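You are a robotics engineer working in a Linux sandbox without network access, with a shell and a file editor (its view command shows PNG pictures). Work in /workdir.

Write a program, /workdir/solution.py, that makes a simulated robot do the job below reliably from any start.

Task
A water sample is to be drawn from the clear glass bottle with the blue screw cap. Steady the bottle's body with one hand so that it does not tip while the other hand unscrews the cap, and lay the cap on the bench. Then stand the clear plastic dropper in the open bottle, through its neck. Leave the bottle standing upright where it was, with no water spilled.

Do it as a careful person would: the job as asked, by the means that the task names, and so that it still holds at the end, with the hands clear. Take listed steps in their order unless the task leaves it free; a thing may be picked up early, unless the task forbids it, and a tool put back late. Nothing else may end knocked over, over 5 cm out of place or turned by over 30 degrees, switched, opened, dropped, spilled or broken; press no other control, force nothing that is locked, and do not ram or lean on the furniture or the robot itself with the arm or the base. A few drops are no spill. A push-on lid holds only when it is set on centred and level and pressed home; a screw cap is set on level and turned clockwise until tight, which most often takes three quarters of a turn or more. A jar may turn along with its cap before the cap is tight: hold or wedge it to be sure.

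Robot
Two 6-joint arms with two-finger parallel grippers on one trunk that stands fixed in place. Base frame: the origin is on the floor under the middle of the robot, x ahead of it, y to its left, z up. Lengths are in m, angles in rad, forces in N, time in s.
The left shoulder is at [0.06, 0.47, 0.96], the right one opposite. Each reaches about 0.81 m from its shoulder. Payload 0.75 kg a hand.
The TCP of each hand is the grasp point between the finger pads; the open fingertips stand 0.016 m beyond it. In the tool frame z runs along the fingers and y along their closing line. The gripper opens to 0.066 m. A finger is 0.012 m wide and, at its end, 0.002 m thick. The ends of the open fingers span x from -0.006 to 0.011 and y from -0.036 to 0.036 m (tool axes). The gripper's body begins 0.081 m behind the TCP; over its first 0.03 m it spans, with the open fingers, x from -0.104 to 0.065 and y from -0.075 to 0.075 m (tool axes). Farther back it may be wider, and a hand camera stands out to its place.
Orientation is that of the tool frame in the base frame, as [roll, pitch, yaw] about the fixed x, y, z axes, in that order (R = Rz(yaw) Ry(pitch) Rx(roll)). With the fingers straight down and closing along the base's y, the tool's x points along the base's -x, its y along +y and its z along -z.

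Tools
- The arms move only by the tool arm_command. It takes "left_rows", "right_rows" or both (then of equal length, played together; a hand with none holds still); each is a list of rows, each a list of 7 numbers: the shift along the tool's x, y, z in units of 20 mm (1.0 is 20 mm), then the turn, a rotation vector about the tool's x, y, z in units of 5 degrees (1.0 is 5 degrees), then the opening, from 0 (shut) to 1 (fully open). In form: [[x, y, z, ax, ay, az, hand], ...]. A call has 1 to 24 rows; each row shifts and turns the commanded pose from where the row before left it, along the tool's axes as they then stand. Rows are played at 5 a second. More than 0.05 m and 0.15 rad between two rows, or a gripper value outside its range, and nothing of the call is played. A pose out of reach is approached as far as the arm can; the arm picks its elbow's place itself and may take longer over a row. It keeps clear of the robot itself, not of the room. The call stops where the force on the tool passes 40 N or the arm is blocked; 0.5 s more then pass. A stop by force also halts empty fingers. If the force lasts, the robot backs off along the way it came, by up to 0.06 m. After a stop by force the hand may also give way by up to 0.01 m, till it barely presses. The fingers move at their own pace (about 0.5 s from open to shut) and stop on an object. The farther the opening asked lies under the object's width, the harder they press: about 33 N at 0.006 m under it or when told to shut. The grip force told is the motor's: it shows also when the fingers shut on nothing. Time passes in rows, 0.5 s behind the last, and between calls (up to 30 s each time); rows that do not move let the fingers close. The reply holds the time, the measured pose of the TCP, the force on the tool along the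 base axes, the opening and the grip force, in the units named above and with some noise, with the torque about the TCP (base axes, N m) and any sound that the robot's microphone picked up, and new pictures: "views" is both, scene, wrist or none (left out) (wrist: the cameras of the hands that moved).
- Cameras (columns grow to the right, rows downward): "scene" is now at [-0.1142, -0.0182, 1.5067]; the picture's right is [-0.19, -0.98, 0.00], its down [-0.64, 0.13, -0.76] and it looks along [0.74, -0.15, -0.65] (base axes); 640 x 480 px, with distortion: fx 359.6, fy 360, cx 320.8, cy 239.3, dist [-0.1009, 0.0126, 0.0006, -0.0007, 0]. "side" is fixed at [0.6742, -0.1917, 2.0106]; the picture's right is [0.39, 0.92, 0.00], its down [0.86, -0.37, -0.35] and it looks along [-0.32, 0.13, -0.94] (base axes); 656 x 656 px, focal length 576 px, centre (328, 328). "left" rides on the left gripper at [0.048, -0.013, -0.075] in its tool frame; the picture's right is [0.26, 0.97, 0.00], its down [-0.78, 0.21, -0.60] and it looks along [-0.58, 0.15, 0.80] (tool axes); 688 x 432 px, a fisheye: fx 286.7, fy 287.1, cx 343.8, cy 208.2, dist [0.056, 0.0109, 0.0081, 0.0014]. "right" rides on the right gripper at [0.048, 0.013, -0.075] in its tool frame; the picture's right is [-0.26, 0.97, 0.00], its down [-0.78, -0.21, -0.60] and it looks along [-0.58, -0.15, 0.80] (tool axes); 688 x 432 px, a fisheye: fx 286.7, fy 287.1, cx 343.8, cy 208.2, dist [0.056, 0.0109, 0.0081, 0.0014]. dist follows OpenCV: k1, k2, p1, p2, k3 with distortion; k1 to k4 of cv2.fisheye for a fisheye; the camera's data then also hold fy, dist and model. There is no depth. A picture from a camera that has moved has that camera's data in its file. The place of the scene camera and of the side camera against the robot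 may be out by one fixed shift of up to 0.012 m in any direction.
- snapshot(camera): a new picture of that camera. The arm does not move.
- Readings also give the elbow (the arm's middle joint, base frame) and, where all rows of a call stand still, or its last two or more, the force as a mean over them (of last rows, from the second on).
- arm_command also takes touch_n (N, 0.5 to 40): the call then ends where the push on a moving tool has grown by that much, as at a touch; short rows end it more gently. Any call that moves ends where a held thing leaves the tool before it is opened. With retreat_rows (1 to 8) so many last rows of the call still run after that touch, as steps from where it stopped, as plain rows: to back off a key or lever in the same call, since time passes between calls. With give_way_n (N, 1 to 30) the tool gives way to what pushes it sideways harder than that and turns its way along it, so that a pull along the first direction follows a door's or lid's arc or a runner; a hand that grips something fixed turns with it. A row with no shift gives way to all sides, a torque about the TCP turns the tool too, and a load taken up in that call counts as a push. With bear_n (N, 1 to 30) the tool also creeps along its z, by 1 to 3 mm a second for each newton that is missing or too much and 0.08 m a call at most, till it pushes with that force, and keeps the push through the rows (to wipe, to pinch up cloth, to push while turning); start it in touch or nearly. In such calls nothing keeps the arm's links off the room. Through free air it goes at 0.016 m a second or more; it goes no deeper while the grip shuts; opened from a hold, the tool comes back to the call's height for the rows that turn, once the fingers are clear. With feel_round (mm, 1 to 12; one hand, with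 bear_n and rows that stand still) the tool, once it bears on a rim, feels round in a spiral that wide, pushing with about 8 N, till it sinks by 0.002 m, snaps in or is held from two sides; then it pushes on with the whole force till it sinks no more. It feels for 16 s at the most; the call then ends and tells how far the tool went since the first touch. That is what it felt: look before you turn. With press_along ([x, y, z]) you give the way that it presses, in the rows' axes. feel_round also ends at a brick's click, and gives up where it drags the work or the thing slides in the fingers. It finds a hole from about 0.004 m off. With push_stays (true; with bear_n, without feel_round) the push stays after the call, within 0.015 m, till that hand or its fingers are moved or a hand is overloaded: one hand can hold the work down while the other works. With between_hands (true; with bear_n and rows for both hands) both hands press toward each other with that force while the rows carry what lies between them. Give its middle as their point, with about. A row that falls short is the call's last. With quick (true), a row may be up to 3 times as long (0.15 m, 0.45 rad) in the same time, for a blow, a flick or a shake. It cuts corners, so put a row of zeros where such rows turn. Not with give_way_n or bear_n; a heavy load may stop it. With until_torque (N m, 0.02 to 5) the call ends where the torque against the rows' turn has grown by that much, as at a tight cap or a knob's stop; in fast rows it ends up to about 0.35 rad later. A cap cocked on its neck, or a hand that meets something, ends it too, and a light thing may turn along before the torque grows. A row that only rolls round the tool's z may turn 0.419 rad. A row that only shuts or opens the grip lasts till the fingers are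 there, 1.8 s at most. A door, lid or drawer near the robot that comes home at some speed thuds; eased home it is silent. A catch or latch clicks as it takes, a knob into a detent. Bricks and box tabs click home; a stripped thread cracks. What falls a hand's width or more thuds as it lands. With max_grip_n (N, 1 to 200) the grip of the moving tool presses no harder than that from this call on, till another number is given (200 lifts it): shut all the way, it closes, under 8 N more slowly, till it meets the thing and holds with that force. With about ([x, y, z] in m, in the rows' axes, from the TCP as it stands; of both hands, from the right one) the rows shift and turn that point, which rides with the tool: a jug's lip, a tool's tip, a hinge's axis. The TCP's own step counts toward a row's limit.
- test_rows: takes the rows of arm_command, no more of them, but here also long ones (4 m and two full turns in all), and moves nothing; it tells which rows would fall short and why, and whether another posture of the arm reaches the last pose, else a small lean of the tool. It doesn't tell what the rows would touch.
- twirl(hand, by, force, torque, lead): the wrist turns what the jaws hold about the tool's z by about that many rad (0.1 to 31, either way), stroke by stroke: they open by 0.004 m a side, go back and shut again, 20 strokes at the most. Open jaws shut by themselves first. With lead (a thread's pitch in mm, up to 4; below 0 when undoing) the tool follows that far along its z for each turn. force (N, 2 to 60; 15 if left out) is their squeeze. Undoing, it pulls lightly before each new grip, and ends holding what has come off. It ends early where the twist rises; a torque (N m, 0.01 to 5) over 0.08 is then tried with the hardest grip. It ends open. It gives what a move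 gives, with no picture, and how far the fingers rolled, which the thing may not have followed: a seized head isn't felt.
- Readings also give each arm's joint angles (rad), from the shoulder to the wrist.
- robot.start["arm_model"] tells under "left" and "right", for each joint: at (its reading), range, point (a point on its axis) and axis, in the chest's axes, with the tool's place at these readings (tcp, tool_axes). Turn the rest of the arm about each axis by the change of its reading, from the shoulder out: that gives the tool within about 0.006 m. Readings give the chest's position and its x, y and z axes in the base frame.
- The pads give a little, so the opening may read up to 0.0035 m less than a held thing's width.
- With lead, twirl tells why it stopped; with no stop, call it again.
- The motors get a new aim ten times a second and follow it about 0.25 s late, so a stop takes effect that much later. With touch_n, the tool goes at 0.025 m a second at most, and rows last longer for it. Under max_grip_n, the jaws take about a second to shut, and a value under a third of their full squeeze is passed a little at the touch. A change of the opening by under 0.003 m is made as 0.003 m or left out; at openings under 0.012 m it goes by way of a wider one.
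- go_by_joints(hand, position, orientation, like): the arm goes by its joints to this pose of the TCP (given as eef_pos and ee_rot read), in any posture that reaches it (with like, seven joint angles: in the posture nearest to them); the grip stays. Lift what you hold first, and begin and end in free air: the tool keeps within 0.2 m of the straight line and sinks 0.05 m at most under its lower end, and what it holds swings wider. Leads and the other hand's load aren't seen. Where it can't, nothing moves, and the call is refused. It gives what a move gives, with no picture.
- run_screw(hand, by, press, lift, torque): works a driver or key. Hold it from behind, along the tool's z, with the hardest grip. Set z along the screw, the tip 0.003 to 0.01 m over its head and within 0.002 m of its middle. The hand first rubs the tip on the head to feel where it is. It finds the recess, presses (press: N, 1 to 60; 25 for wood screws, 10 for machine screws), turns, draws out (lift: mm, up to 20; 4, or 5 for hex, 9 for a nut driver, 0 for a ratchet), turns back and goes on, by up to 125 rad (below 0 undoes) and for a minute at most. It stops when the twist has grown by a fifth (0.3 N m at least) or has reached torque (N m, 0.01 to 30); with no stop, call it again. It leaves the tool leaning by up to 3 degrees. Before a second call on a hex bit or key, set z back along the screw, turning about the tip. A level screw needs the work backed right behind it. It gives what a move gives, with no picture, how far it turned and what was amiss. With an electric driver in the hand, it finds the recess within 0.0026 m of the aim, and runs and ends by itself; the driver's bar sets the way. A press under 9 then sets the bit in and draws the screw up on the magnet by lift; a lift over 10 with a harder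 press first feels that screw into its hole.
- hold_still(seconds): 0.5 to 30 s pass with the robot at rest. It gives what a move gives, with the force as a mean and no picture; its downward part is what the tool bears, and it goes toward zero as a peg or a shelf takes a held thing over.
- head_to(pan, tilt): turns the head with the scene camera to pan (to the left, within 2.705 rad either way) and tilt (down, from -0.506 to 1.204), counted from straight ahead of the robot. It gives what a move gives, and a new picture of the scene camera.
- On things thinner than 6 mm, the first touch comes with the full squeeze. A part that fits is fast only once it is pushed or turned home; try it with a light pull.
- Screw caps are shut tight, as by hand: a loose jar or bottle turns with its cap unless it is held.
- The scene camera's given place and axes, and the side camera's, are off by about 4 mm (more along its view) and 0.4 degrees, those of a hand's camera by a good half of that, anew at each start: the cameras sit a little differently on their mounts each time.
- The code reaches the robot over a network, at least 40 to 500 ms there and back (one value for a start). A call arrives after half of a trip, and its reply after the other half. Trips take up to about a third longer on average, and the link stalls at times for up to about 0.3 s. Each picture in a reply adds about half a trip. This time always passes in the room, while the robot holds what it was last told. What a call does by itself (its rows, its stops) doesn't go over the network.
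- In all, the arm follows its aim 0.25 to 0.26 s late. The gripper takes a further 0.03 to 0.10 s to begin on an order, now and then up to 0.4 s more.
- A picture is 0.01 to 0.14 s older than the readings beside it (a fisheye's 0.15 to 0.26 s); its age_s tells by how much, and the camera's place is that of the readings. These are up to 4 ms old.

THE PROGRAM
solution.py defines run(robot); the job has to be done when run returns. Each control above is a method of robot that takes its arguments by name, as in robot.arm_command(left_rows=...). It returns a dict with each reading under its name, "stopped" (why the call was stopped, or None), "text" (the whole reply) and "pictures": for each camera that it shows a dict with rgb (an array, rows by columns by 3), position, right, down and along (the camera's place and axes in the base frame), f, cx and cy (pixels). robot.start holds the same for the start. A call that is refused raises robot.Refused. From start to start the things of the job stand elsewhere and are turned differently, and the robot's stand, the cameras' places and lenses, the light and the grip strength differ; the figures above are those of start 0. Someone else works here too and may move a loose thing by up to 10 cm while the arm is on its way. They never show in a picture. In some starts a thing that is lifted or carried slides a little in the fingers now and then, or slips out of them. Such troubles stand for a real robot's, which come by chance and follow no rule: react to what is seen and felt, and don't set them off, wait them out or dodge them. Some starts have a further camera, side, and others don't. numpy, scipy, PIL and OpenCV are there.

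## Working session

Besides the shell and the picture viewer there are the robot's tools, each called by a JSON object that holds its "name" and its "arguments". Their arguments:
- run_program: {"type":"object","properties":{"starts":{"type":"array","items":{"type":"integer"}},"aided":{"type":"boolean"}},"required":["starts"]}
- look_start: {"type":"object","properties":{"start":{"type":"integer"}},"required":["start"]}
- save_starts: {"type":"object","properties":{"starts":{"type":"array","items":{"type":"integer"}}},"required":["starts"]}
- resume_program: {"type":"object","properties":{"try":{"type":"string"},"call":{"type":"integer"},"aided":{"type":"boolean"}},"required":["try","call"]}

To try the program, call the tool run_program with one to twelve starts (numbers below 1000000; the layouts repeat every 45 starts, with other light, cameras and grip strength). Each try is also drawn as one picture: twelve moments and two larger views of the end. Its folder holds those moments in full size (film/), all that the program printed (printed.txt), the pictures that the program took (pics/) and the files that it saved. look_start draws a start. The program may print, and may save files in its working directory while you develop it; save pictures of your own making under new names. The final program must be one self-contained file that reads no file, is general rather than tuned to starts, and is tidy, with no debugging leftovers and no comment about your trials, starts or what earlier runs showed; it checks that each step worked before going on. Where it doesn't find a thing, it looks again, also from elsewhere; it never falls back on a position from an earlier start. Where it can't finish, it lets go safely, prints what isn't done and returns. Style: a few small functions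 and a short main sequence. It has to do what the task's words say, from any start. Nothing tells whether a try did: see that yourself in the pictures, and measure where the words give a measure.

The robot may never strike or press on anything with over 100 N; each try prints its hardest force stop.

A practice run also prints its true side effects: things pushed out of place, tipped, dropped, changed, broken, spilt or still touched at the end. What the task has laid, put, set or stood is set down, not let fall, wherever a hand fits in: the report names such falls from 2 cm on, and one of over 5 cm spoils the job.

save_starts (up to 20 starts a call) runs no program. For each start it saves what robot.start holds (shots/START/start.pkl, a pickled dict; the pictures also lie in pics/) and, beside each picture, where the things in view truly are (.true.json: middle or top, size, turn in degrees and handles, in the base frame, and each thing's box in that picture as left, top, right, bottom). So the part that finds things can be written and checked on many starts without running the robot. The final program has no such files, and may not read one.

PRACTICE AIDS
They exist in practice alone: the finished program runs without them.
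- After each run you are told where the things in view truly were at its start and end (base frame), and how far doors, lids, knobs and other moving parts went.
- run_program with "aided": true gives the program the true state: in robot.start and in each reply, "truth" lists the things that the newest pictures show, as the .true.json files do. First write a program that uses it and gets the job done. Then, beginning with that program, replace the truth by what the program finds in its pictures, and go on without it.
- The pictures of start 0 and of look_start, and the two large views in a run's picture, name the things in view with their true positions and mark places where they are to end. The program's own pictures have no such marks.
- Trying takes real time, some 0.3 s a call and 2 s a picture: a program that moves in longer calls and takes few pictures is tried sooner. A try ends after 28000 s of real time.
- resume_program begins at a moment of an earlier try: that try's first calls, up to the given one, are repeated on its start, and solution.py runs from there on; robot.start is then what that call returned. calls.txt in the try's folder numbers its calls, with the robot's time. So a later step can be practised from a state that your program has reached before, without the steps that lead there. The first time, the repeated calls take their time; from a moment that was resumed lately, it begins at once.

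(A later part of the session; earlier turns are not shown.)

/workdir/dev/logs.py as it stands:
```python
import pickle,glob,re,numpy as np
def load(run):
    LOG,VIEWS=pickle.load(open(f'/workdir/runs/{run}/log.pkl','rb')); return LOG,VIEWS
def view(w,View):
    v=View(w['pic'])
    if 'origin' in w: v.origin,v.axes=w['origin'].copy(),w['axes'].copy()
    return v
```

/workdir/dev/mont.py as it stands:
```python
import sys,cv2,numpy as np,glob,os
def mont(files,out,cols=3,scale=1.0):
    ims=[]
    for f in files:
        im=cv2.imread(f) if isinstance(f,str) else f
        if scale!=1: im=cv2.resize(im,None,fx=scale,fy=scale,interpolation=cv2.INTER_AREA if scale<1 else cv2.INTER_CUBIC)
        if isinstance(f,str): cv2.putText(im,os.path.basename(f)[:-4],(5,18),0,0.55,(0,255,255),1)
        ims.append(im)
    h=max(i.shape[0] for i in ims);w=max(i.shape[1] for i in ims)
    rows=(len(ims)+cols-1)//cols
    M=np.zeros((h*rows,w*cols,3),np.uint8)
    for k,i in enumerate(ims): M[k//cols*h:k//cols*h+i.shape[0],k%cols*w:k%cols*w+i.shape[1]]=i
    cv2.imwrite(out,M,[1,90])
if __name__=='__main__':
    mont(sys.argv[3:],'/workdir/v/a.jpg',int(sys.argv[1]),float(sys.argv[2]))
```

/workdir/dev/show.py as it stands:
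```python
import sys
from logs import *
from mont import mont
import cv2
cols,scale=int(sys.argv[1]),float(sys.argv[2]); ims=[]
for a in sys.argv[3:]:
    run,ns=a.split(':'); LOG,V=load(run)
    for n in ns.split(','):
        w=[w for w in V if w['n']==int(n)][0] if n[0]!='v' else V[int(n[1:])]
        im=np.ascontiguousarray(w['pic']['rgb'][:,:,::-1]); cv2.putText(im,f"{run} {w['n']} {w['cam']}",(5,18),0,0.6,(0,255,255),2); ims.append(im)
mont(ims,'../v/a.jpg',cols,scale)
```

View /workdir/v/a.jpg

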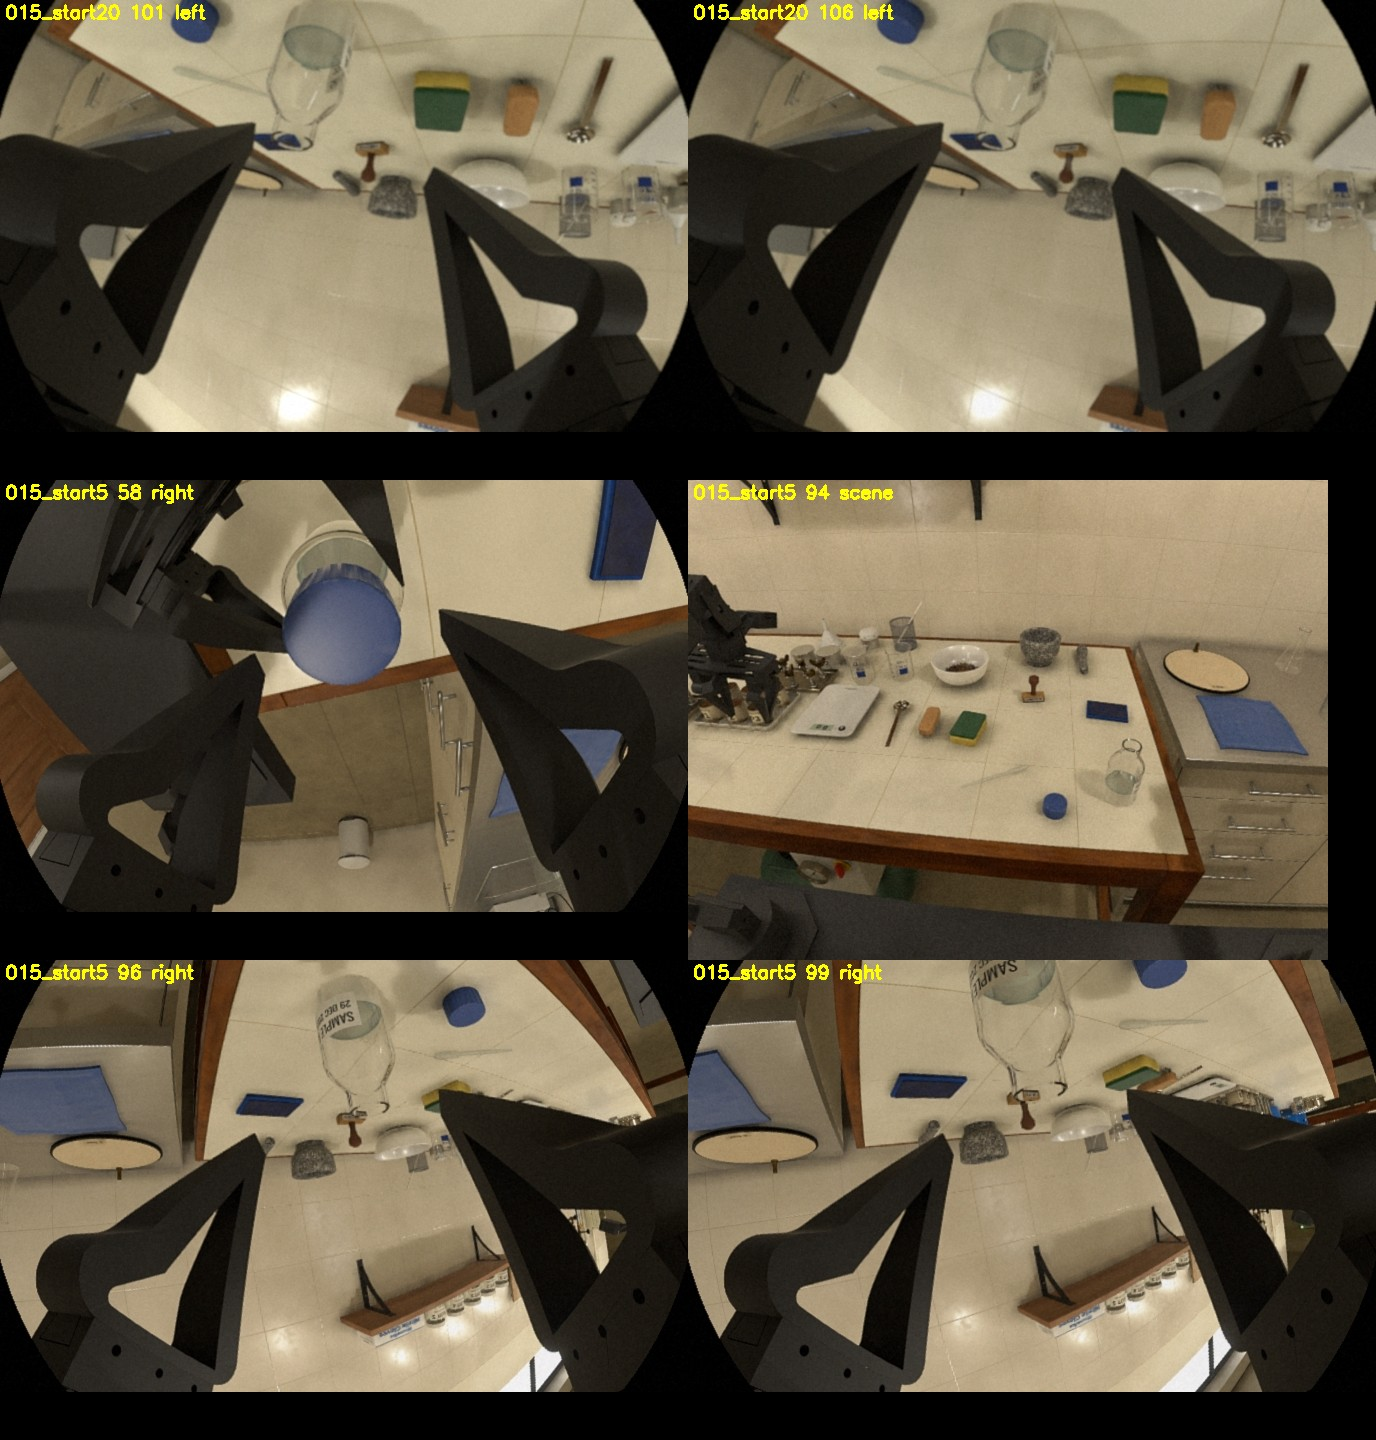

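```bash
cd /workdir && awk '/^PICKED/{f=1} f' runs/015_start23/dbg.txt | head -75 | cut -c1-190
```

```text
PICKED right (-0.064, 0.17, 0, 0) 0.0118
[116]      ~~ dropper [0.373, -0.117, 0.951] -> [0.32, -0.167, 1.079] 119.0 2
[116] r mv [ 0.347 -0.223  1.099] err [ 0.1 -1.6  2.7] [ 0.3 -0.5  0.2] w 0.0118 F [ 0  2 -8] b [ -1 -10  -1   2  -4   9] t 197.5
[117]      ~~ dropper [0.32, -0.167, 1.079] -> [0.385, -0.081, 1.302] 13.0 58
[118]      ~~ dropper [0.385, -0.081, 1.302] -> [0.433, 0.027, 1.152] 26.0 92
[118] r travel [0.416 0.015 1.223]  w 0.0115 F [-10 -12  -5] b [  0 -18   3  12 -12  -6] t 208.0
      dq [ -1.   9.  -4. -11.   7.  15.]
[119]      ~~ dropper [0.433, 0.027, 1.152] -> [0.468, 0.017, 1.157] 26.0 92
[120] r mv [0.453 0.004 1.228] err [0.2 0.4 0.8] [ 0.3  0.2 -0.4] w 0.0115 F [-12  -8  -4] b [ -7 -17  -1  12  -4  -7] t 210.6
      SEAT1 swing 15 yaw 0.5 score 77
   locate 0.10 [0.414 0.002 1.039]
[122]      ~~ dropper [0.471, 0.016, 1.159] -> [0.481, 0.011, 1.157] 75.0 92
[122] r mv [ 0.473 -0.003  1.227] err [ 0.4 -1.2 -0.6] [-0.2 -0.   0.1] w 0.0115 F [-18 -12  -9] b [ -4 -17  -1  15  -9  -7] t 213.0
      SEAT1 swing 15 yaw 0.0 score 74
   locate 0.10 [0.418 0.    1.038]
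[124]      ~~ dropper [0.481, 0.011, 1.157] -> [0.451, 0.022, 1.155] 98.0 92
[125] r mv [0.443 0.006 1.228] err [-0.   0.1  0.7] [0.1 0.1 0.1] w 0.0115 F [-1  2 -8] b [ -6 -19  -3   9  -7  -7] t 217.4
      SEAT1 swing 15 yaw 0.0 score 107
   locate 0.57 [0.396 0.021 1.043]
[127]      ~~ dropper [0.452, 0.021, 1.157] -> [0.403, 0.026, 1.158] 87.0 92
[128] r mv [0.392 0.012 1.225] err [-1.1  0.  -2.5] [-0.1 -0.1  0.2] w 0.0115 F [2 2 6] b [ -6 -16  -9   5  -1   1] t 221.9
      SEAT1 swing 15 yaw 0.5 score 67
   locate 0.59 [0.396 0.023 1.037]
[130]      ~~ dropper [0.4, 0.027, 1.154] -> [0.448, 0.018, 1.159] 100.0 92
[131] r mv [0.443 0.002 1.225] err [ 0.7  0.3 -2.9] [-0.   0.1 -0.1] w 0.0115 F [18 15  7] b [ -8 -22   0   8  -5  -7] t 226.3
      SEAT1 swing 15 yaw 0.0 score 107
   locate 0.57 [0.395 0.024 1.037]
      SEAT lean 0.17 pivot 5 yaw 0.0 aside 0
[133]      ~~ dropper [0.45, 0.016, 1.154] -> [0.424, 0.021, 1.132] -117.0 87
[134] r mv [0.413 0.014 1.207] err [-1.4 -0.5 -1. ] [-0.5 -0.1 -0.2] w 0.0096 F [16 14  5] b [ -5 -19   1  15  -7 -14] t 230.8
[136]      ~~ dropper [0.42, 0.021, 1.128] -> [0.427, 0.028, 1.065] 26.0 92
[137] r mv [0.415 0.014 1.139] err [ 0.6 -0.4  0.3] [ 0.1  0.1 -0.2] w 0.0096 F [3 0 6] b [ -3 -13   3  12  -4 -15] t 235.6
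   locate 0.56 [0.396 0.022 1.04 ]
   PALE 0 0.001
   GUARD False
      TIP [ 30.  13. -60.] BULB [26. 10. 69.] dropper [0.427, 0.029, 1.063] yaw 35.0 tilt 92; lab bottle [0.399, 0.018, 0.978] yaw -4.0 tilt 0;
[139]      ~~ dropper [0.427, 0.029, 1.063] -> [0.423, 0.03, 1.145] 40.0 92
[139] r mv [0.413 0.016 1.225] err [-1.3  2.1 -3.4] [0.1 0.5 0.3] w 0.0096 F [-13 -14  -9] b [ -3 -13  -3  -1  -2  -8] t 239.1
[140]      ~~ dropper [0.423, 0.03, 1.145] -> [0.443, 0.027, 1.148] 58.0 97
[141] r mv [0.433 0.004 1.225] err [ 1.7 -0.4 -2.3] [ 0.   0.7 -0.1] w 0.0096 F [ 3  2 -6] b [ -2 -20  -3  -2  -6  -6] t 241.9
      SEAT1 swing 15 yaw 2.5 score 48
   locate 0.79 [0.395 0.023 1.038]
[143]      ~~ dropper [0.444, 0.025, 1.148] -> [0.463, 0.022, 1.153] 59.0 98
[144] r mv [ 0.451 -0.001  1.228] err [ 0.5 -0.4  0.7] [-0.1 -0.3  0.2] w 0.0096 F [-17 -12  -9] b [ -3 -20  -2 -14  -6  14] t 245.8
      SEAT1 swing 22 yaw 1.5 score 39
   locate 0.34 [0.395 0.024 1.036]
[146]      ~~ dropper [0.465, 0.019, 1.153] -> [0.435, 0.027, 1.151] 61.0 98
[146] r mv [0.422 0.006 1.227] err [ 0.3 -0.8 -0.8] [-0.1  0.2  0. ] w 0.0096 F [17 14  6] b [ -1 -19  -4 -14  -9  14] t 248.9
      SEAT1 swing 13 yaw 3.0 score 50
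   locate 0.82 [0.396 0.023 1.037]
      SEAT lean 0.17 pivot 3 yaw 3.0 aside 2
[148]      ~~ dropper [0.435, 0.027, 1.151] -> [0.397, 0.032, 1.132] 92.0 95
[148] r mv [0.39  0.014 1.21 ] err [-0.3 -0.9  1.3] [ 0.1  0.2 -0.3] w 0.0096 F [16 14  4] b [ -3 -14  -6  -6  -4   0] t 252.6
[150]      ~~ dropper [0.397, 0.032, 1.132] -> [0.399, 0.039, 1.066] 85.0 99
[150] r mv [0.39  0.015 1.14 ] err [-0.5 -0.1  1.7] [ 0.2  0.  -0.1] w 0.0096 F [3 0 6] b [ -4 -11  -6  -6  -2  -2] t 256.3
   locate 0.37 [0.394 0.023 1.037]
   PALE 0 0.0
   GUARD False
      TIP [  1.  33. -57.] BULB [-1. 13. 72.] dropper [0.399, 0.039, 1.066] yaw 85.0 tilt 99; lab bottle [0.399, 0.018, 0.978] yaw -4.0 tilt 0;
[152]      ~~ dropper [0.399, 0.039, 1.066] -> [0.398, 0.037, 1.147] 85.0 98
[152] r mv [0.39  0.015 1.226] err [-0.2  0.1 -2.6] [-0.1  0.1  0.1] w 0.0096 F [-14 -12 -10] b [ -4 -11 -14 -15  -1   8] t 259.9
Trouble: the dropper misses the mouth.
[153]      ~~ dropper [0.398, 0.037, 1.147] -> [0.374, -0.083, 1.291] 25.0 50
[154]      ~~ dropper [0.374, -0.083, 1.291] -> [0.415, -0.073, 0.917] -29.0 0
[154] STOP arm_command stopped in row 4 (right hand): the held thing left the tool; the commanded pose is now the
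[154] SOUND ['heard: thud, thud']
Trouble: what the right hand held has slipped out.
[156] r travel [ 0.35  -0.223  1.099]  w 0.0 F [1 2 7] b [ -1 -10  -3  -5   0   0] t 273.6
      dq [ -3.  -1. -11. -10.  -1.   8.]
[157] r mv [ 0.347 -0.221  1.097] err [0.3 0.3 0.9] [ 0.1 -0.2 -0. ] w 0.0 F [2 0 4] b [-1 -9 -1 -4  1 -1] t 274.7
[158]   r grip 0.066 -> 0.0659
[159] r travel [ 0.306 -0.466  1.159]  w 0.0659 F [1 0 5] b [  5  -9  -4 -15   1  -1] t 282.3
      dq [-5.  0.  3. 15.  0.  1.]
   locate 0.61 [0.417 0.023 1.042]
   dropper score 0.60
```

```bash
cd /workdir && awk '/^PICKED/{f=1} f' runs/015_start11/dbg.txt | head -60 | cut -c1-190; grep -n -B12 -A3 "\[245\] STOP" runs/015_start11/dbg.txt | cut -c1-190; cd dev; python3 show.py 2 1.0 015_start11:v-1,v-2,v-7,v-8
```

```text
PICKED right (-0.064, 0.17, 0, 0) 0.0118
[296]      ~~ dropper [0.356, 0.051, 0.95] -> [0.327, -0.014, 1.084] 33.0 1
[296] r mv [ 0.262 -0.047  1.098] err [-1.  -1.   2.6] [ 0.1 -0.2 -0.1] w 0.0118 F [ 0 -1 -9] b [-8 -5 -5 15  3 -6] t 540.9
[297]      ~~ dropper [0.327, -0.014, 1.084] -> [0.473, -0.073, 1.285] 104.0 73
[298]      ~~ dropper [0.473, -0.073, 1.285] -> [0.609, -0.102, 1.149] 152.0 89
[298] r travel [ 0.589 -0.105  1.223]  w 0.0097 F [-5 -4  1] b [ -4  -5 -13  12   0 -12] t 549.8
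      dq [-4.  0.  8.  3.  3.  6.]
[299]      ~~ dropper [0.609, -0.102, 1.149] -> [0.619, -0.139, 1.158] 132.0 89
[300] r mv [ 0.597 -0.139  1.228] err [-0.8  1.7  0.1] [ 0.2 -0.1 -0.2] w 0.0097 F [14 12  4] b [ -7  -9   6   3 -12  -7] t 552.6
      SEAT1 swing 12 yaw 0.5 score 64
   locate 0.84 [ 0.587 -0.11   1.039]
[302]      ~~ dropper [0.618, -0.137, 1.154] -> [0.614, -0.169, 1.153] -179.0 89
[303] r mv [ 0.593 -0.17   1.227] err [-0.3  0.1 -1.1] [-0.5 -0.3  0.2] w 0.0097 F [-10 -11  -5] b [ -3  -3  -5  12  -2 -11] t 556.5
      SEAT1 swing 12 yaw 1.5 score 49
   locate 0.39 [ 0.585 -0.113  1.039]
[305]      ~~ dropper [0.614, -0.168, 1.151] -> [0.604, -0.139, 1.154] -173.0 89
[305] r mv [ 0.583 -0.143  1.226] err [-0.4  1.1 -1.3] [ 0.   0.3 -0.2] w 0.0097 F [-13 -13  -7] b [ -7  -6  -1   9 -10 -11] t 559.3
      SEAT1 swing 12 yaw 0.0 score 61
   locate 0.82 [ 0.586 -0.112  1.04 ]
      SEAT lean 0.17 pivot 2 yaw 0.5 aside 2
[307]      ~~ dropper [0.604, -0.139, 1.154] -> [0.635, 0.005, 0.954] 116.0 74
[307] STOP arm_command stopped in row 8 (right hand): the held thing left the tool; the commanded pose is now the
[307] SOUND ['heard: thud, thud']
Trouble: what the right hand held has slipped out.
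[308]      ~~ dropper [0.635, 0.005, 0.954] -> [0.619, -0.004, 0.947] 126.0 68
[309] r travel [ 0.263 -0.045  1.096]  w 0.0 F [ -7 -17 -11] b [-9 -2 -8 14  0 -3] t 572.1
      dq [  3.  -4.   7.  -5. -10.  -8.]
[310] r mv [ 0.264 -0.046  1.095] err [ 1.1 -0.6 -0.7] [-0.1  0.5  0.2] w 0.0 F [-3 -9 -4] b [-3 -4 -6  7 -4  4] t 573.3
[311]   r grip 0.066 -> 0.0659
[312] r travel [ 0.294 -0.469  1.164]  w 0.0659 F [12  1 10] b [ 15   7   5 -10  -1  15] t 579.5
      dq [-26. -12. -11.  17.  -2. -17.]
   locate 0.40 [ 0.595 -0.1    1.038]
   dropper score 0.32
[314]   dropper None dropper [0.619, -0.004, 0.947] yaw 126.0 tilt 68;
   dropper score 0.26
[315]   dropper None dropper [0.619, -0.004, 0.947] yaw 126.0 tilt 68;
   dropper score 0.51
[316]   dropper (array([0.646, 0.324, 0.916]), 0) dropper [0.619, -0.004, 0.947] yaw 126.0 tilt 68;
PLAN fetch 0.057906424995775384 left (-0.055, 0.25, 0, 0)
[317]      ~~ large beaker [0.845, 0.4, 0.958] -> [0.87, 0.285, 0.958] -120.0 0
[317]      ~~ short wing bolt [0.781, 0.535, 0.947] -> [0.78, 0.602, 0.947] 4.0 0
[317]      ~~ short wing bolt [0.78, 0.602, 0.947] -> [0.839, 0.538, 0.947] 115.0 0
[317] l travel [0.536 0.349 1.087]  w 0.0655 F [-16   4  -7] b [ -6 -29  -9  10  -4   0] t 593.2
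      dq [-3. 22.  6. -2.  1. -6.]
[318]      ~~ short wing bolt [0.839, 0.538, 0.947] -> [0.781, 0.535, 0.947] 78.0 0
[318]      ~~ large beaker [0.87, 0.285, 0.958] -> [0.845, 0.4, 0.958] -135.0 0
[318]      ~~ large beaker [0.845, 0.4, 0.958] -> [0.87, 0.285, 0.958] -120.0 0
[318]      ~~ short wing bolt [0.781, 0.535, 0.947] -> [0.78, 0.602, 0.947] 4.0 0
[318]      ~~ short wing bolt [0.78, 0.602, 0.947] -> [0.839, 0.538, 0.947] 115.0 0
   dropper score 0.20
[318]   dropper None dropper [0.619, -0.004, 0.947] yaw 126.0 tilt 68;
   dropper score 0.13
[318]   dropper None dropper [0.619, -0.004, 0.947] yaw 126.0 tilt 68;
Trouble: the dropper is not where it was seen.
[319]      ~~ short wing bolt [0.839, 0.538, 0.947] -> [0.781, 0.535, 0.947] 78.0 0
[319]      ~~ large beaker [0.87, 0.285, 0.958] -> [0.845, 0.4, 0.958] -135.0 0
[319]      ~~ large beaker [0.845, 0.4, 0.958] -> [0.87, 0.285, 0.958] -120.0 0
[319]      ~~ short wing bolt [0.781, 0.535, 0.947] -> [0.78, 0.602, 0.947] 4.0 0
[319]      ~~ short wing bolt [0.78, 0.602, 0.947] -> [0.839, 0.538, 0.947] 115.0 0
[319]   l grip 0.066 -> 0.0655
255-[232]   bottle [ 0.412 -0.148  1.039] mount [0.599 0.707 1.164] shift 2.0 twist [ 0.7  2.2 -0.7] lab bottle [0.413, -0.155, 0.978] yaw 137.0 tilt 0;
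256-[234] r mv [ 0.368 -0.191  1.031] err [ 0.5 -2.6  5.1] [ 0.5 -0.6 -0.5] w 0.0657 F [10 10 -4] b [-8 -6  2 -1  3  5] t 427.2
257-[236]   r grip 0.066 -> 0.0657
258-[238] r mv [ 0.407 -0.15   1.037] err [-0.6  1.1  3.4] [ 0.1 -0.6 -0.1] w 0.0657 F [ 0  0 -9] b [ -9  -7   1   4 -11   2] t 433.0
259-[239]   r grip 0.000 -> 0.0334
260-[240]      ~~ lab bottle [0.412, -0.154, 0.979] -> [0.411, -0.156, 0.99] 138.0 2
261-[241] r mv [ 0.407 -0.149  1.057] err [-0.5  1.3  0.8] [0.1 0.1 0.4] w 0.0334 F [  1   3 -15] b [ -8 -16  -4  15 -11 -10] t 437.3
262-[242]      ~~ lab bottle [0.411, -0.153, 0.998] -> [0.455, -0.146, 0.994] 135.0 1
263-[243] r mv [ 0.452 -0.141  1.056] err [ 0.9 -0.2 -0.3] [0.2 0.3 0. ] w 0.0334 F [  0   2 -14] b [ -7 -22  -5  12 -15 -12] t 441.3
264-[244]      ~~ lab bottle [0.455, -0.145, 0.997] -> [0.499, -0.135, 0.997] 133.0 1
265-[244] r mv [ 0.495 -0.132  1.056] err [ 0.8 -0.8 -0.5] [-0.1 -0.3 -0.1] w 0.0334 F [-12  -9  -3] b [ -5 -25  -6  11  -9  -7] t 444.1
266-[245]      ~~ lab bottle [0.499, -0.135, 0.997] -> [0.532, -0.124, 0.978] 135.0 0
267:[245] STOP arm_command stopped in row 9 (right hand): the held thing left the tool; the commanded pose is now the
268-Trouble: what the right hand held has slipped out.
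269-[246]   r grip 0.066 -> 0.0659
270-[247] r mv [ 0.494 -0.155  1.051] err [ 0.5 -2.8 16.9] [ 1.2 -1.7 -0.5] w 0.0659 F [12 10 -4] b [-3  2 -2  4 -3 -1] t 451.5
```

View /workdir/v/a.jpg

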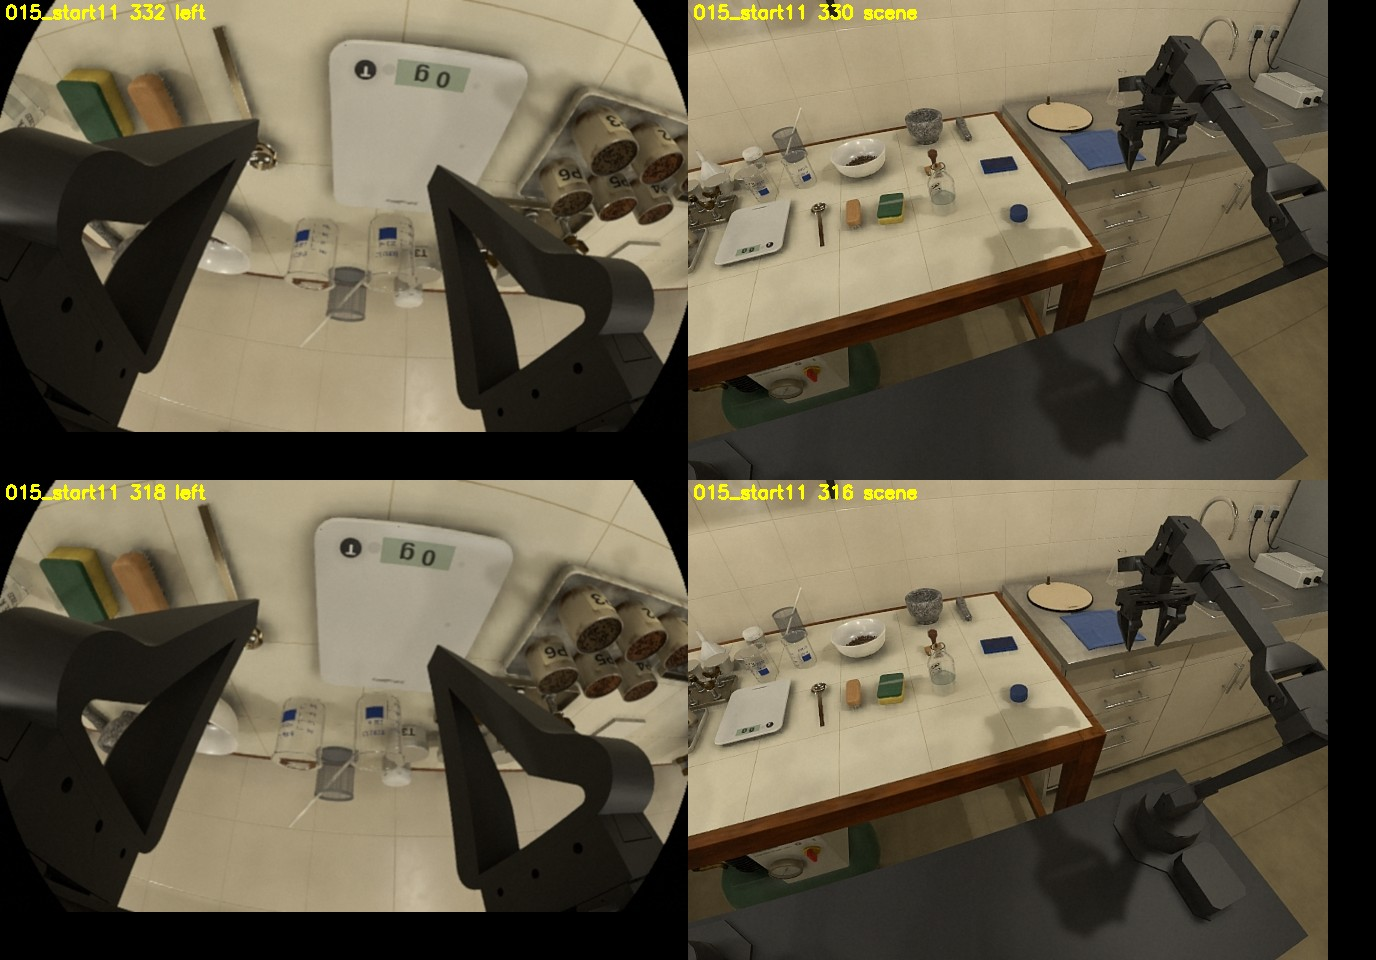

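```bash
cd /workdir && awk '/^PLAN fetch/{f=1} f' runs/015_start21/dbg.txt | head -32 | cut -c1-190; echo =====;  awk '/^\[18[0-9]\]/{f=1} f' runs/015_start10/dbg.txt | grep -v "dq \|bolt\|beaker" | head -130 | cut -c1-170
```

```text
PLAN fetch 0.06210593605638049 right (-0.055, 0.25, 0, 3.141592653589793)
[125] r travel [ 0.362 -0.153  1.095]  w 0.0659 F [-10 -12  -8] b [ -6 -17  -1   9  -2  -3] t 223.0
      dq [ 10.   5.   8. -11.   5.   4.]
   dropper score 0.67
[126]   dropper (array([ 0.416, -0.106,  0.916]), 270) dropper [0.421, -0.106, 0.917] yaw -89.0 tilt 0;
[127] r travel [ 0.373 -0.108  1.097]  w 0.0659 F [-13 -12  -8] b [ -1 -17   1   8  -1  -4] t 227.6
      dq [-5. -0. -3.  1. -1.  0.]
[128]      ~~ dropper [0.421, -0.106, 0.917] -> [0.375, -0.073, 0.915] -78.0 88
[128] r mv [ 0.416 -0.069  0.983] err [-0.  -0.7 -0.8] [-0.3  0.2  0. ] w 0.0659 F [-13 -12  -2] b [ -1 -21   6  10  -9  -4] t 230.4
[129]      ~~ dropper [0.375, -0.073, 0.915] -> [0.366, -0.064, 0.916] -75.0 44
   dropper score 0.25
[129]   dropper (array([ 0.396, -0.116,  0.916]), 282) dropper [0.366, -0.064, 0.916] yaw -75.0 tilt 44;
[130]      ~~ dropper [0.366, -0.064, 0.916] -> [0.36, -0.055, 0.917] -72.0 0
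[130]   r grip 0.036 -> 0.0359
[131] r mv [ 0.386 -0.065  0.937] err [ 0.5 -0.6 -1.2] [ 0.2  0.1 -0.3] w 0.0359 F [16 16  2] b [  2 -20   0   7  -2  -5] t 234.5
[132] r mv [ 0.385 -0.064  0.935] err [-0.3  0.   1.1] [ 0.1 -0.1 -0. ] w 0.0359 F [-7 -9  1] b [  2 -20   0   7  -2  -5] t 235.9
[133] r mv [ 0.385 -0.064  0.935] err [-0.5  0.   3.6] [-0.  -0.   0.1] w 0.0359 F [-4 -5  7] b [  2 -20   0   7  -2  -5] t 236.9
[135]      ~~ dropper [0.36, -0.055, 0.917] -> [0.374, -0.051, 0.913] -77.0 162
[135]   r grip 0.000 -> 0.0
[136] r mv [ 0.385 -0.064  0.965] err [-0.5  0.9 -0.8] [-0.1  0.1  0.6] w 0.0 F [-1  0 -8] b [  0 -24   5   5  -6   4] t 240.9
Trouble: the dropper is not in the hand.
[137] r mv [ 0.385 -0.064  1.102] err [ 0.9 -0.1  2.1] [-0.1 -0.2 -0.3] w 0.0 F [-19 -19 -16] b [  0 -32  27  10 -18  -3] t 244.6
[138] r travel [ 0.337 -0.12   1.096]  w 0.0 F [14 15  9] b [ -5 -13  -1   9  -1  -1] t 247.6
      dq [  4. -19.  28.   1. -17.  -2.]
[139] r mv [ 0.342 -0.119  1.094] err [ 0.4  0.4 -1.5] [-0.1  0.3 -0.2] w 0.0 F [-12 -11 -10] b [ -4 -17   0   8  -2  -4] t 248.8
[140]   r grip 0.066 -> 0.0659
[141] r travel [ 0.292 -0.466  1.164]  w 0.0659 F [10  1  7] b [ 1  3  1  1 -2  0] t 254.4
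      dq [ -5. -20.  -0.   7.  -0.  -4.]
   locate 0.40 [ 0.58  -0.121  1.04 ]
   dropper score 0.55
[143]   dropper (array([ 0.368, -0.044,  0.916]), 282) dropper [0.374, -0.051, 0.913] yaw -77.0 tilt 162;
PLAN fetch 0.05932753021555695 left (-0.055, 0.25, 0, 0)
=====
[181] l mv [ 0.451 -0.039  1.046] err [0.4 0.8 0. ] [ 0.1 -0.   0.5] w 0.035 F [ 1 -2  2] b [ -1 -28   8  14 -15 -15] t 319.4
[182] l mv [ 0.449 -0.04   1.041] err [-1.4 -0.3 -1.4] [ 0.2  0.1 -0.3] w 0.035 F [ 2 -4  5] b [ -1 -28   8  14 -15 -15] t 320.5
[183] l mv [ 0.449 -0.04   1.038] err [-1.1 -0.7 -1.7] [ 0.3  0.2 -0.2] w 0.035 F [0 0 4] b [ -1 -28   8  14 -15 -15] t 321.5
[184] l mv [ 0.45  -0.04   1.036] err [-0.4 -0.2 -1.4] [ 0.1  0.  -0.3] w 0.035 F [ 2 -4  4] b [ -1 -28   8  14 -15 -15] t 322.6
[185] l mv [ 0.45  -0.039  1.033] err [-0.5  0.1 -1.2] [ 0.1  0.1 -0. ] w 0.035 F [ 4 -3  5] b [ -1 -28   8  14 -15 -15] t 323.6
[186] l mv [ 0.45  -0.039  1.034] err [-0.7  0.3  1.4] [-0.  -0.1 -0. ] w 0.035 F [ 4 -3  6] b [ -1 -28   8  14 -15 -15] t 324.7
CARRIED [ 0.452 -0.044  1.039] lab bottle [0.454, -0.041, 0.978] yaw -15.0 tilt 1;
[188]   l grip 0.066 -> 0.066
[189] l mv [0.414 0.004 1.04 ] err [-1.4 -0.3  5.9] [-0.5 -0.3 -0.3] w 0.066 F [ 12 -14  -4] b [ -1 -19   9   6 -16  -7] t 329.4
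[190] l mv [0.382 0.052 1.128] err [ 2.3  0.2 -2. ] [-0.  -0.1  0.6] w 0.066 F [-10  12 -10] b [ -1 -22   6  -2  -8   7] t 332.1
[191] l travel [0.3   0.471 1.149]  w 0.066 F [ 2 -1  7] b [-10 -17   4  10   3  -2] t 336.6
[192]      ~~ cap [0.304, -0.205, 1.114] -> [0.51, -0.258, 1.058] -176.0 7
[192] REACH ['right hand out of reach, approached as far as the arm can: row 14 (row 14: joint 5 at its end (1 is at the shoulder); short by 0.004 m and 0.017 rad)']
[193] r mv [ 0.503 -0.256  1.068] err [-10.1  -2.8 -31.8] [-3.2  7.6  0.3] w 0.0455 F [-9 -3 -5] b [  7 -43  40   3 -25  12] t 341.5
[194]      ~~ cap [0.509, -0.264, 1.061] -> [0.544, -0.248, 0.946] -178.0 1
[195]      ~~ cap [0.544, -0.248, 0.946] -> [0.546, -0.244, 0.964] -178.0 1
[195] r mv [ 0.538 -0.239  0.97 ] err [-2.   1.   0.3] [-0.4  0.3 -0.1] w 0.0455 F [-4 -3  0] b [  7 -42 -20   4   3   9] t 344.8
[196]      ~~ cap [0.546, -0.244, 0.964] -> [0.548, -0.245, 0.933] -178.0 1
[197] r mv [ 0.54  -0.24   0.941] err [-0.5 -0.1 -1.1] [0.1 0.2 0.2] w 0.0455 F [-10  -6  -4] b [  9 -42 -28  -1  10  13] t 347.7
[198] r mv [ 0.54 -0.24  0.94] err [ 0.2 -0.1  1.6] [-0.2 -0.  -0.2] w 0.0455 F [3 2 4] b [  9 -42 -28  -1  10  13] t 349.0
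[199] r mv [ 0.541 -0.24   0.938] err [1.  0.  2.1] [-0.1 -0.5 -0.2] w 0.0455 F [28 13  3] b [  9 -42 -28  -1  10  13] t 350.3
[200] r mv [ 0.541 -0.24   0.936] err [ 1.2 -0.4  3. ] [-0.1 -0.5 -0.2] w 0.0455 F [7 4 6] b [  9 -42 -28  -1  10  13] t 351.6
[201] r mv [ 0.541 -0.24   0.934] err [ 1.3 -0.3  3.4] [-0.  -0.6 -0.2] w 0.0455 F [7 5 6] b [  9 -42 -28  -1  10  13] t 352.6
[202] r mv [ 0.541 -0.24   0.932] err [ 1.3 -0.4  3.5] [-0.  -0.6 -0.2] w 0.0455 F [7 5 6] b [  9 -42 -28  -1  10  13] t 353.7
[203] r mv [ 0.542 -0.24   0.93 ] err [ 1.5 -0.4  4.1] [ 0.  -0.7 -0.2] w 0.0455 F [2 1 6] b [  9 -42 -28  -1  10  13] t 354.7
[204] r mv [ 0.542 -0.24   0.929] err [ 1.9 -0.2  6.1] [ 0.1 -0.8 -0.2] w 0.0452 F [16  8 14] b [  9 -42 -28  -1  10  13] t 355.8
[206]   r grip 0.070 -> 0.066
[207] r mv [ 0.54  -0.241  0.973] err [ 0.3 -0.8  2.6] [-0.1 -0.3  0. ] w 0.066 F [-25 -11  -7] b [  9 -37 -27   3   9  14] t 359.9
[208] r mv [ 0.503 -0.256  1.056] err [-10.2  -2.6 -43.7] [-3.7  8.7  0.2] w 0.066 F [10  4  7] b [  9 -26 -40   3  22  11] t 363.0
[209]   r grip 0.066 -> 0.066
[210] r travel [ 0.29  -0.468  1.165]  w 0.066 F [11  1 12] b [  8 -15 -12   8  10  11] t 368.7
   locate 0.52 [ 0.454 -0.035  1.039]
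   locate 0.51 [ 0.454 -0.035  1.039]
   dropper score 0.49
[213]   dropper (array([ 0.446, -0.218,  0.916]), 222) dropper [0.447, -0.224, 0.917] yaw -136.0 tilt 0;
[214] r travel [ 0.4   -0.248  1.092]  w 0.066 F [-15 -11 -10] b [ 13 -26 -23   0   7  15] t 375.4
   dropper score 0.33
[215]   dropper None dropper [0.447, -0.224, 0.917] yaw -136.0 tilt 0;
   dropper score 0.37
[215]   dropper (array([ 0.448, -0.208,  0.916]), 224) dropper [0.447, -0.224, 0.917] yaw -136.0 tilt 0;
[217] r travel [ 0.436 -0.202  1.095]  w 0.066 F [-4 -4 -1] b [  9 -31 -17   0   4  10] t 386.6
[219] r mv [ 0.494 -0.164  0.985] err [ 0.  -0.6 -1.1] [-0.1  0.  -0.1] w 0.066 F [-25 -17  -9] b [  9 -30 -32  -2  16   6] t 390.5
   dropper score 0.47
[220]   dropper (array([ 0.46 , -0.204,  0.916]), 225) dropper [0.447, -0.224, 0.917] yaw -136.0 tilt 0;
[221]   r grip 0.036 -> 0.036
[222]      ~~ dropper [0.447, -0.224, 0.917] -> [0.5, -0.219, 0.917] -137.0 0
[224] r mv [ 0.505 -0.158  0.936] err [-0.4  0.4 -1.7] [0.1 0.3 0. ] w 0.036 F [11 10 -3] b [  7 -40 -18  -2  10   7] t 396.9
[225] r mv [ 0.505 -0.159  0.936] err [0.1 0.1 2.3] [ 0.1  0.1 -0.1] w 0.036 F [18 14  1] b [  7 -40 -18  -2  10   7] t 398.0
[226] r mv [ 0.505 -0.159  0.934] err [0.  0.  2.8] [ 0.1  0.1 -0.1] w 0.036 F [27 18  4] b [  7 -40 -18  -2  10   7] t 399.1
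[227] r mv [ 0.505 -0.159  0.931] err [-0.1 -0.1  2.2] [ 0.1  0.1 -0.1] w 0.036 F [25 19  4] b [  7 -40 -18  -2  10   7] t 400.1
[228] r mv [ 0.506 -0.159  0.928] err [ 0.4 -0.3  1.7] [ 0.1 -0.  -0.1] w 0.036 F [8 5 7] b [  7 -40 -18  -2  10   7] t 401.4
[229] r mv [ 0.506 -0.159  0.927] err [ 0.6 -0.3  3.3] [ 0.  -0.1 -0.1] w 0.036 F [6 4 6] b [  7 -40 -18  -2  10   7] t 402.5
[231]   r grip 0.000 -> 0.0
[232] r mv [ 0.505 -0.16   0.968] err [-0.4 -1.3  1.9] [ 0.1 -0.   0.2] w 0.0 F [-24 -18  -9] b [  9 -33 -25  -2  11  12] t 406.8
Trouble: the dropper is not in the hand.
[233] r mv [ 0.466 -0.182  1.002] err [-39.3 -21.6 -98. ] [-8.7 14.1  0.3] w 0.0 F [6 3 5] b [  9 -12 -40   3  25  12] t 410.9
[234] r travel [ 0.449 -0.198  1.096]  w 0.0 F [26 19 15] b [  9 -31 -10  -1   5  11] t 413.3
[235] r mv [ 0.448 -0.2    1.096] err [-0.1 -0.8  0.1] [-0.  -0.2  0.2] w 0.0 F [27 18 16] b [  9 -25 -19   1  11  15] t 414.4
[236]   r grip 0.066 -> 0.066
[238] r travel [ 0.296 -0.469  1.159]  w 0.066 F [1 0 6] b [ 10 -28   0   0   1   9] t 425.4
   locate 0.51 [ 0.454 -0.035  1.039]
   dropper score 0.43
[240]   dropper (array([ 0.498, -0.214,  0.916]), 222) dropper [0.5, -0.219, 0.917] yaw -137.0 tilt 0;
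PLAN fetch 0.05499006423846331 right (-0.055, 0.25, 0, 3.141592653589793)
[241] r travel [ 0.431 -0.253  1.097]  w 0.066 F [-15  -9 -10] b [ 11 -17 -25   1   6  10] t 431.2
   dropper score 0.39
[242]   dropper (array([ 0.532, -0.18 ,  0.916]), 222) dropper [0.5, -0.219, 0.917] yaw -137.0 tilt 0;
[243] r travel [ 0.295 -0.465  1.161]  w 0.066 F [13  2 10] b [  9 -20   1   3   5  13] t 435.4
PLAN fetch 0.10985025375407712 right (-0.055, 0.5, 0, 3.141592653589793)
[244] r travel [ 0.452 -0.227  1.091]  w 0.066 F [-16 -10 -10] b [  9 -32  -8  -5   0  12] t 438.5
   dropper score 0.68
[245]   dropper (array([ 0.492, -0.216,  0.916]), 222) dropper [0.5, -0.219, 0.917] yaw -137.0 tilt 0;
[246] r travel [ 0.292 -0.466  1.16 ]  w 0.066 F [13  1 10] b [ 10 -20   1   2   5   9] t 443.1
PLAN fetch 0.05234033598391414 right (-0.055, 0.25, 0, 3.141592653589793)
[247] r travel [ 0.43  -0.251  1.094]  w 0.066 F [-16 -10 -10] b [  9 -25 -12   0   6  11] t 446.0
   dropper score 0.47
[248]   dropper (array([ 0.508, -0.2  ,  0.916]), 225) dropper [0.5, -0.219, 0.917] yaw -137.0 tilt 0;
[249] r travel [ 0.485 -0.199  1.092]  w 0.066 F [-21 -12 -13] b [  6 -25 -23  -4  10  10] t 449.7
[250] r mv [ 0.536 -0.174  0.984] err [ 1.6 -0.7  0.5] [-0.2  0.  -0.1] w 0.066 F [-22 -12  -5] b [  8 -32  -9   0   2   8] t 452.6
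   dropper score 0.31
[251]   dropper (array([ 0.496, -0.21 ,  0.916]), 224) dropper [0.5, -0.219, 0.917] yaw -137.0 tilt 0;
[252]   r grip 0.036 -> 0.036
[255] r mv [ 0.534 -0.174  0.938] err [-0.3 -0.3 -0. ] [-0.1  0.2 -0. ] w 0.036 F [-3 -2 -9] b [  6 -38  -7   0   2   9] t 459.1
[256] r mv [ 0.534 -0.172  0.936] err [0.  1.2 1.8] [ 0.4 -0.2  0.5] w 0.036 F [6 4 7] b [  6 -38  -7   0   2   9] t 460.3
[257] r mv [ 0.533 -0.173  0.932] err [-0.5  0.7  0.7] [ 0.3 -0.1  0.1] w 0.036 F [6 4 6] b [  6 -38  -7   0   2   9] t 461.4
[258] r mv [ 0.534 -0.172  0.931] err [0.2 1.1 2.3] [ 0.4 -0.3  0.2] w 0.036 F [5 2 8] b [  6 -38  -7   0   2   9] t 462.4
[260]   r grip 0.000 -> 0.0116
[261]      ~~ dropper [0.5, -0.219, 0.917] -> [0.499, -0.221, 0.952] -136.0 1
[261] r mv [ 0.534 -0.174  0.966] err [-0.1 -0.3 -0. ] [ 0.2 -0.2 -0.2] w 0.0116 F [-3 -3 -9] b [  6 -33 -16   0  11   7] t 466.8
PICKED right (-0.055, 0.25, 0, 3.141592653589793) 0.0116
PLAN lay (array([ 0.406, -0.18 ,  0.916]), np.float64(2.309537524467298))
[262]      ~~ dropper [0.499, -0.221, 0.952] -> [0.406, -0.175, 0.964] 131.0 11
[263] r mv [ 0.433 -0.208  0.984] err [ 1.1 -0.2 -0.2] [-0.2 -0.2  0. ] w 0.0112 F [3 2 6] b [ 10 -34  -5  -1  10  12] t 472.3
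[264]      ~~ dropper [0.406, -0.176, 0.959] -> [0.414, -0.184, 0.922] 131.0 4
[266] r mv [ 0.441 -0.221  0.938] err [-0.7 -1.9  0.5] [-0.3  0.2  0.3] w 0.0109 F [  0  -2 -10] b [ 10 -30  -9  -4   7  13] t 476.5
[267] r mv [ 0.442 -0.218  0.933] err [ 0.8  1.1 -0.7] [ 0.  -0.1  0.1] w 0.0109 F [2 1 6] b [ 10 -30  -9  -4   7  13] t 477.7
[268] r mv [ 0.442 -0.218  0.933] err [0.8 1.1 1.4] [ 0.1 -0.2 -0.3] w 0.0109 F [15 14  0] b [ 10 -30  -9  -4   7  13] t 479.0
[270]   r grip 0.035 -> 0.035
[271] r mv [ 0.431 -0.208  0.984] err [-0.6 -0.4  0.2] [-0.1  0.1 -0.3] w 0.035 F [ 0  0 -9] b [ 10 -30  -9  -4   3   9] t 483.5
[272] r mv [ 0.383 -0.259  1.098] err [-0.3 -1.1  2.3] [ 0.4 -0.5  0. ] w 0.035 F [-1  0 -9] b [ 11 -20 -14  -5  10  10] t 486.4
[273]   r grip 0.066 -> 0.066
[274] r travel [ 0.294 -0.463  1.155]  w 0.066 F [2 0 7] b [ 10 -29  -7   0   6   8] t 493.1
   dropper score 0.52
[275]   dropper (array([ 0.416, -0.184,  0.916]), 132) dropper [0.416, -0.183, 0.917] yaw 131.0 tilt 0;
[276] r travel [ 0.374 -0.217  1.099]  w 0.066 F [-13 -12 -11] b [  7 -30  -8   1   1  11] t 498.8
   dropper score 0.27
[277]   dropper None dropper [0.416, -0.183, 0.917] yaw 131.0 tilt 0;
   dropper score 0.25
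[277]   dropper (array([ 0.452, -0.204,  0.916]), 133) dropper [0.416, -0.183, 0.917] yaw 131.0 tilt 0;
[279] r travel [ 0.436 -0.284  1.094]  w 0.066 F [-19  -8 -12] b [ 10 -35  -8   3   4  12] t 507.3
[281] r mv [ 0.504 -0.259  0.984] err [ 0.1  0.8 -1.3] [ 0.2 -0.1  0.1] w 0.066 F [27 11  6] b [  4 -37  -5   4   7   3] t 511.5
   dropper score 0.32
[282]   dropper (array([ 0.446, -0.22 ,  0.916]), 132) dropper [0.416, -0.183, 0.917] yaw 131.0 tilt 0;
[283]   r grip 0.036 -> 0.036
[284] r mv [ 0.49  -0.27   0.939] err [ 0.3 -0.8  0.7] [0.1 0.2 0.4] w 0.036 F [22  9  2] b [  7 -39   1   4  -2  12] t 515.3
[285] r mv [ 0.49  -0.268  0.934] err [-0.1  0.4  0.2] [-0.1 -0.1 -0.3] w 0.036 F [23  8  2] b [  7 -39   1   4  -2  12] t 516.3
[286] r mv [ 0.491 -0.268  0.931] err [ 0.6  0.4 -0.8] [ 0.1 -0.2 -0.3] w 0.036 F [0 0 4] b [  7 -39   1   4  -2  12] t 517.6
[287] r mv [ 0.489 -0.269  0.928] err [-0.8  0.  -0.6] [-0.   0.2 -0.3] w 0.036 F [6 2 6] b [  7 -39   1   4  -2  12] t 518.6
[288] r mv [ 0.49  -0.269  0.927] err [0.5 0.2 0.3] [ 0.1  0.  -0.3] w 0.036 F [3 1 6] b [  7 -39   1   4  -2  12] t 519.9
[289] r mv [ 0.49  -0.269  0.924] err [ 0. -0.  0.] [ 0.1  0.  -0.3] w 0.036 F [4 1 7] b [  7 -39   1   4  -2  12] t 520.9
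[290] r mv [ 0.49  -0.269  0.924] err [ 0.3 -0.   2.4] [ 0.1 -0.  -0.3] w 0.036 F [ 6  2 12] b [  7 -39   1   4  -2  12] t 522.0
[292]   r grip 0.000 -> 0.0
[293] r mv [ 0.49  -0.269  0.964] err [-0.1 -0.2 -2.1] [-0.1  0.1 -0.6] w 0.0 F [-2  0 -9] b [  7 -39  -6   4   5   2] t 526.5
Trouble: the dropper is not in the hand.
[294] r mv [ 0.489 -0.27   1.102] err [-1.2 -0.7  1.7] [-0.1 -0.1  0.3] w 0.0 F [-28 -10 -18] b [  7 -35  -7   7   3   8] t 530.2
[295] r travel [ 0.426 -0.299  1.098]  w 0.0 F [21  8 10] b [  9 -25 -13   4  10  13] t 533.3
[296] r mv [ 0.427 -0.299  1.094] err [ 0.6 -1.  -1.6] [-0.1  0.4  0.1] w 0.0 F [-20  -8 -12] b [ 13 -31 -12   3   6  15] t 534.5
[297]   r grip 0.066 -> 0.066
[299] r travel [ 0.292 -0.466  1.156]  w 0.066 F [1 1 6] b [  4 -25 -12   7  12   7] t 543.6
   locate 0.52 [ 0.454 -0.035  1.039]
```

```bash
cd /workdir/dev; python3 show.py 2 1.0 015_start10:242,245,277,282
```

```text
(no output)
```

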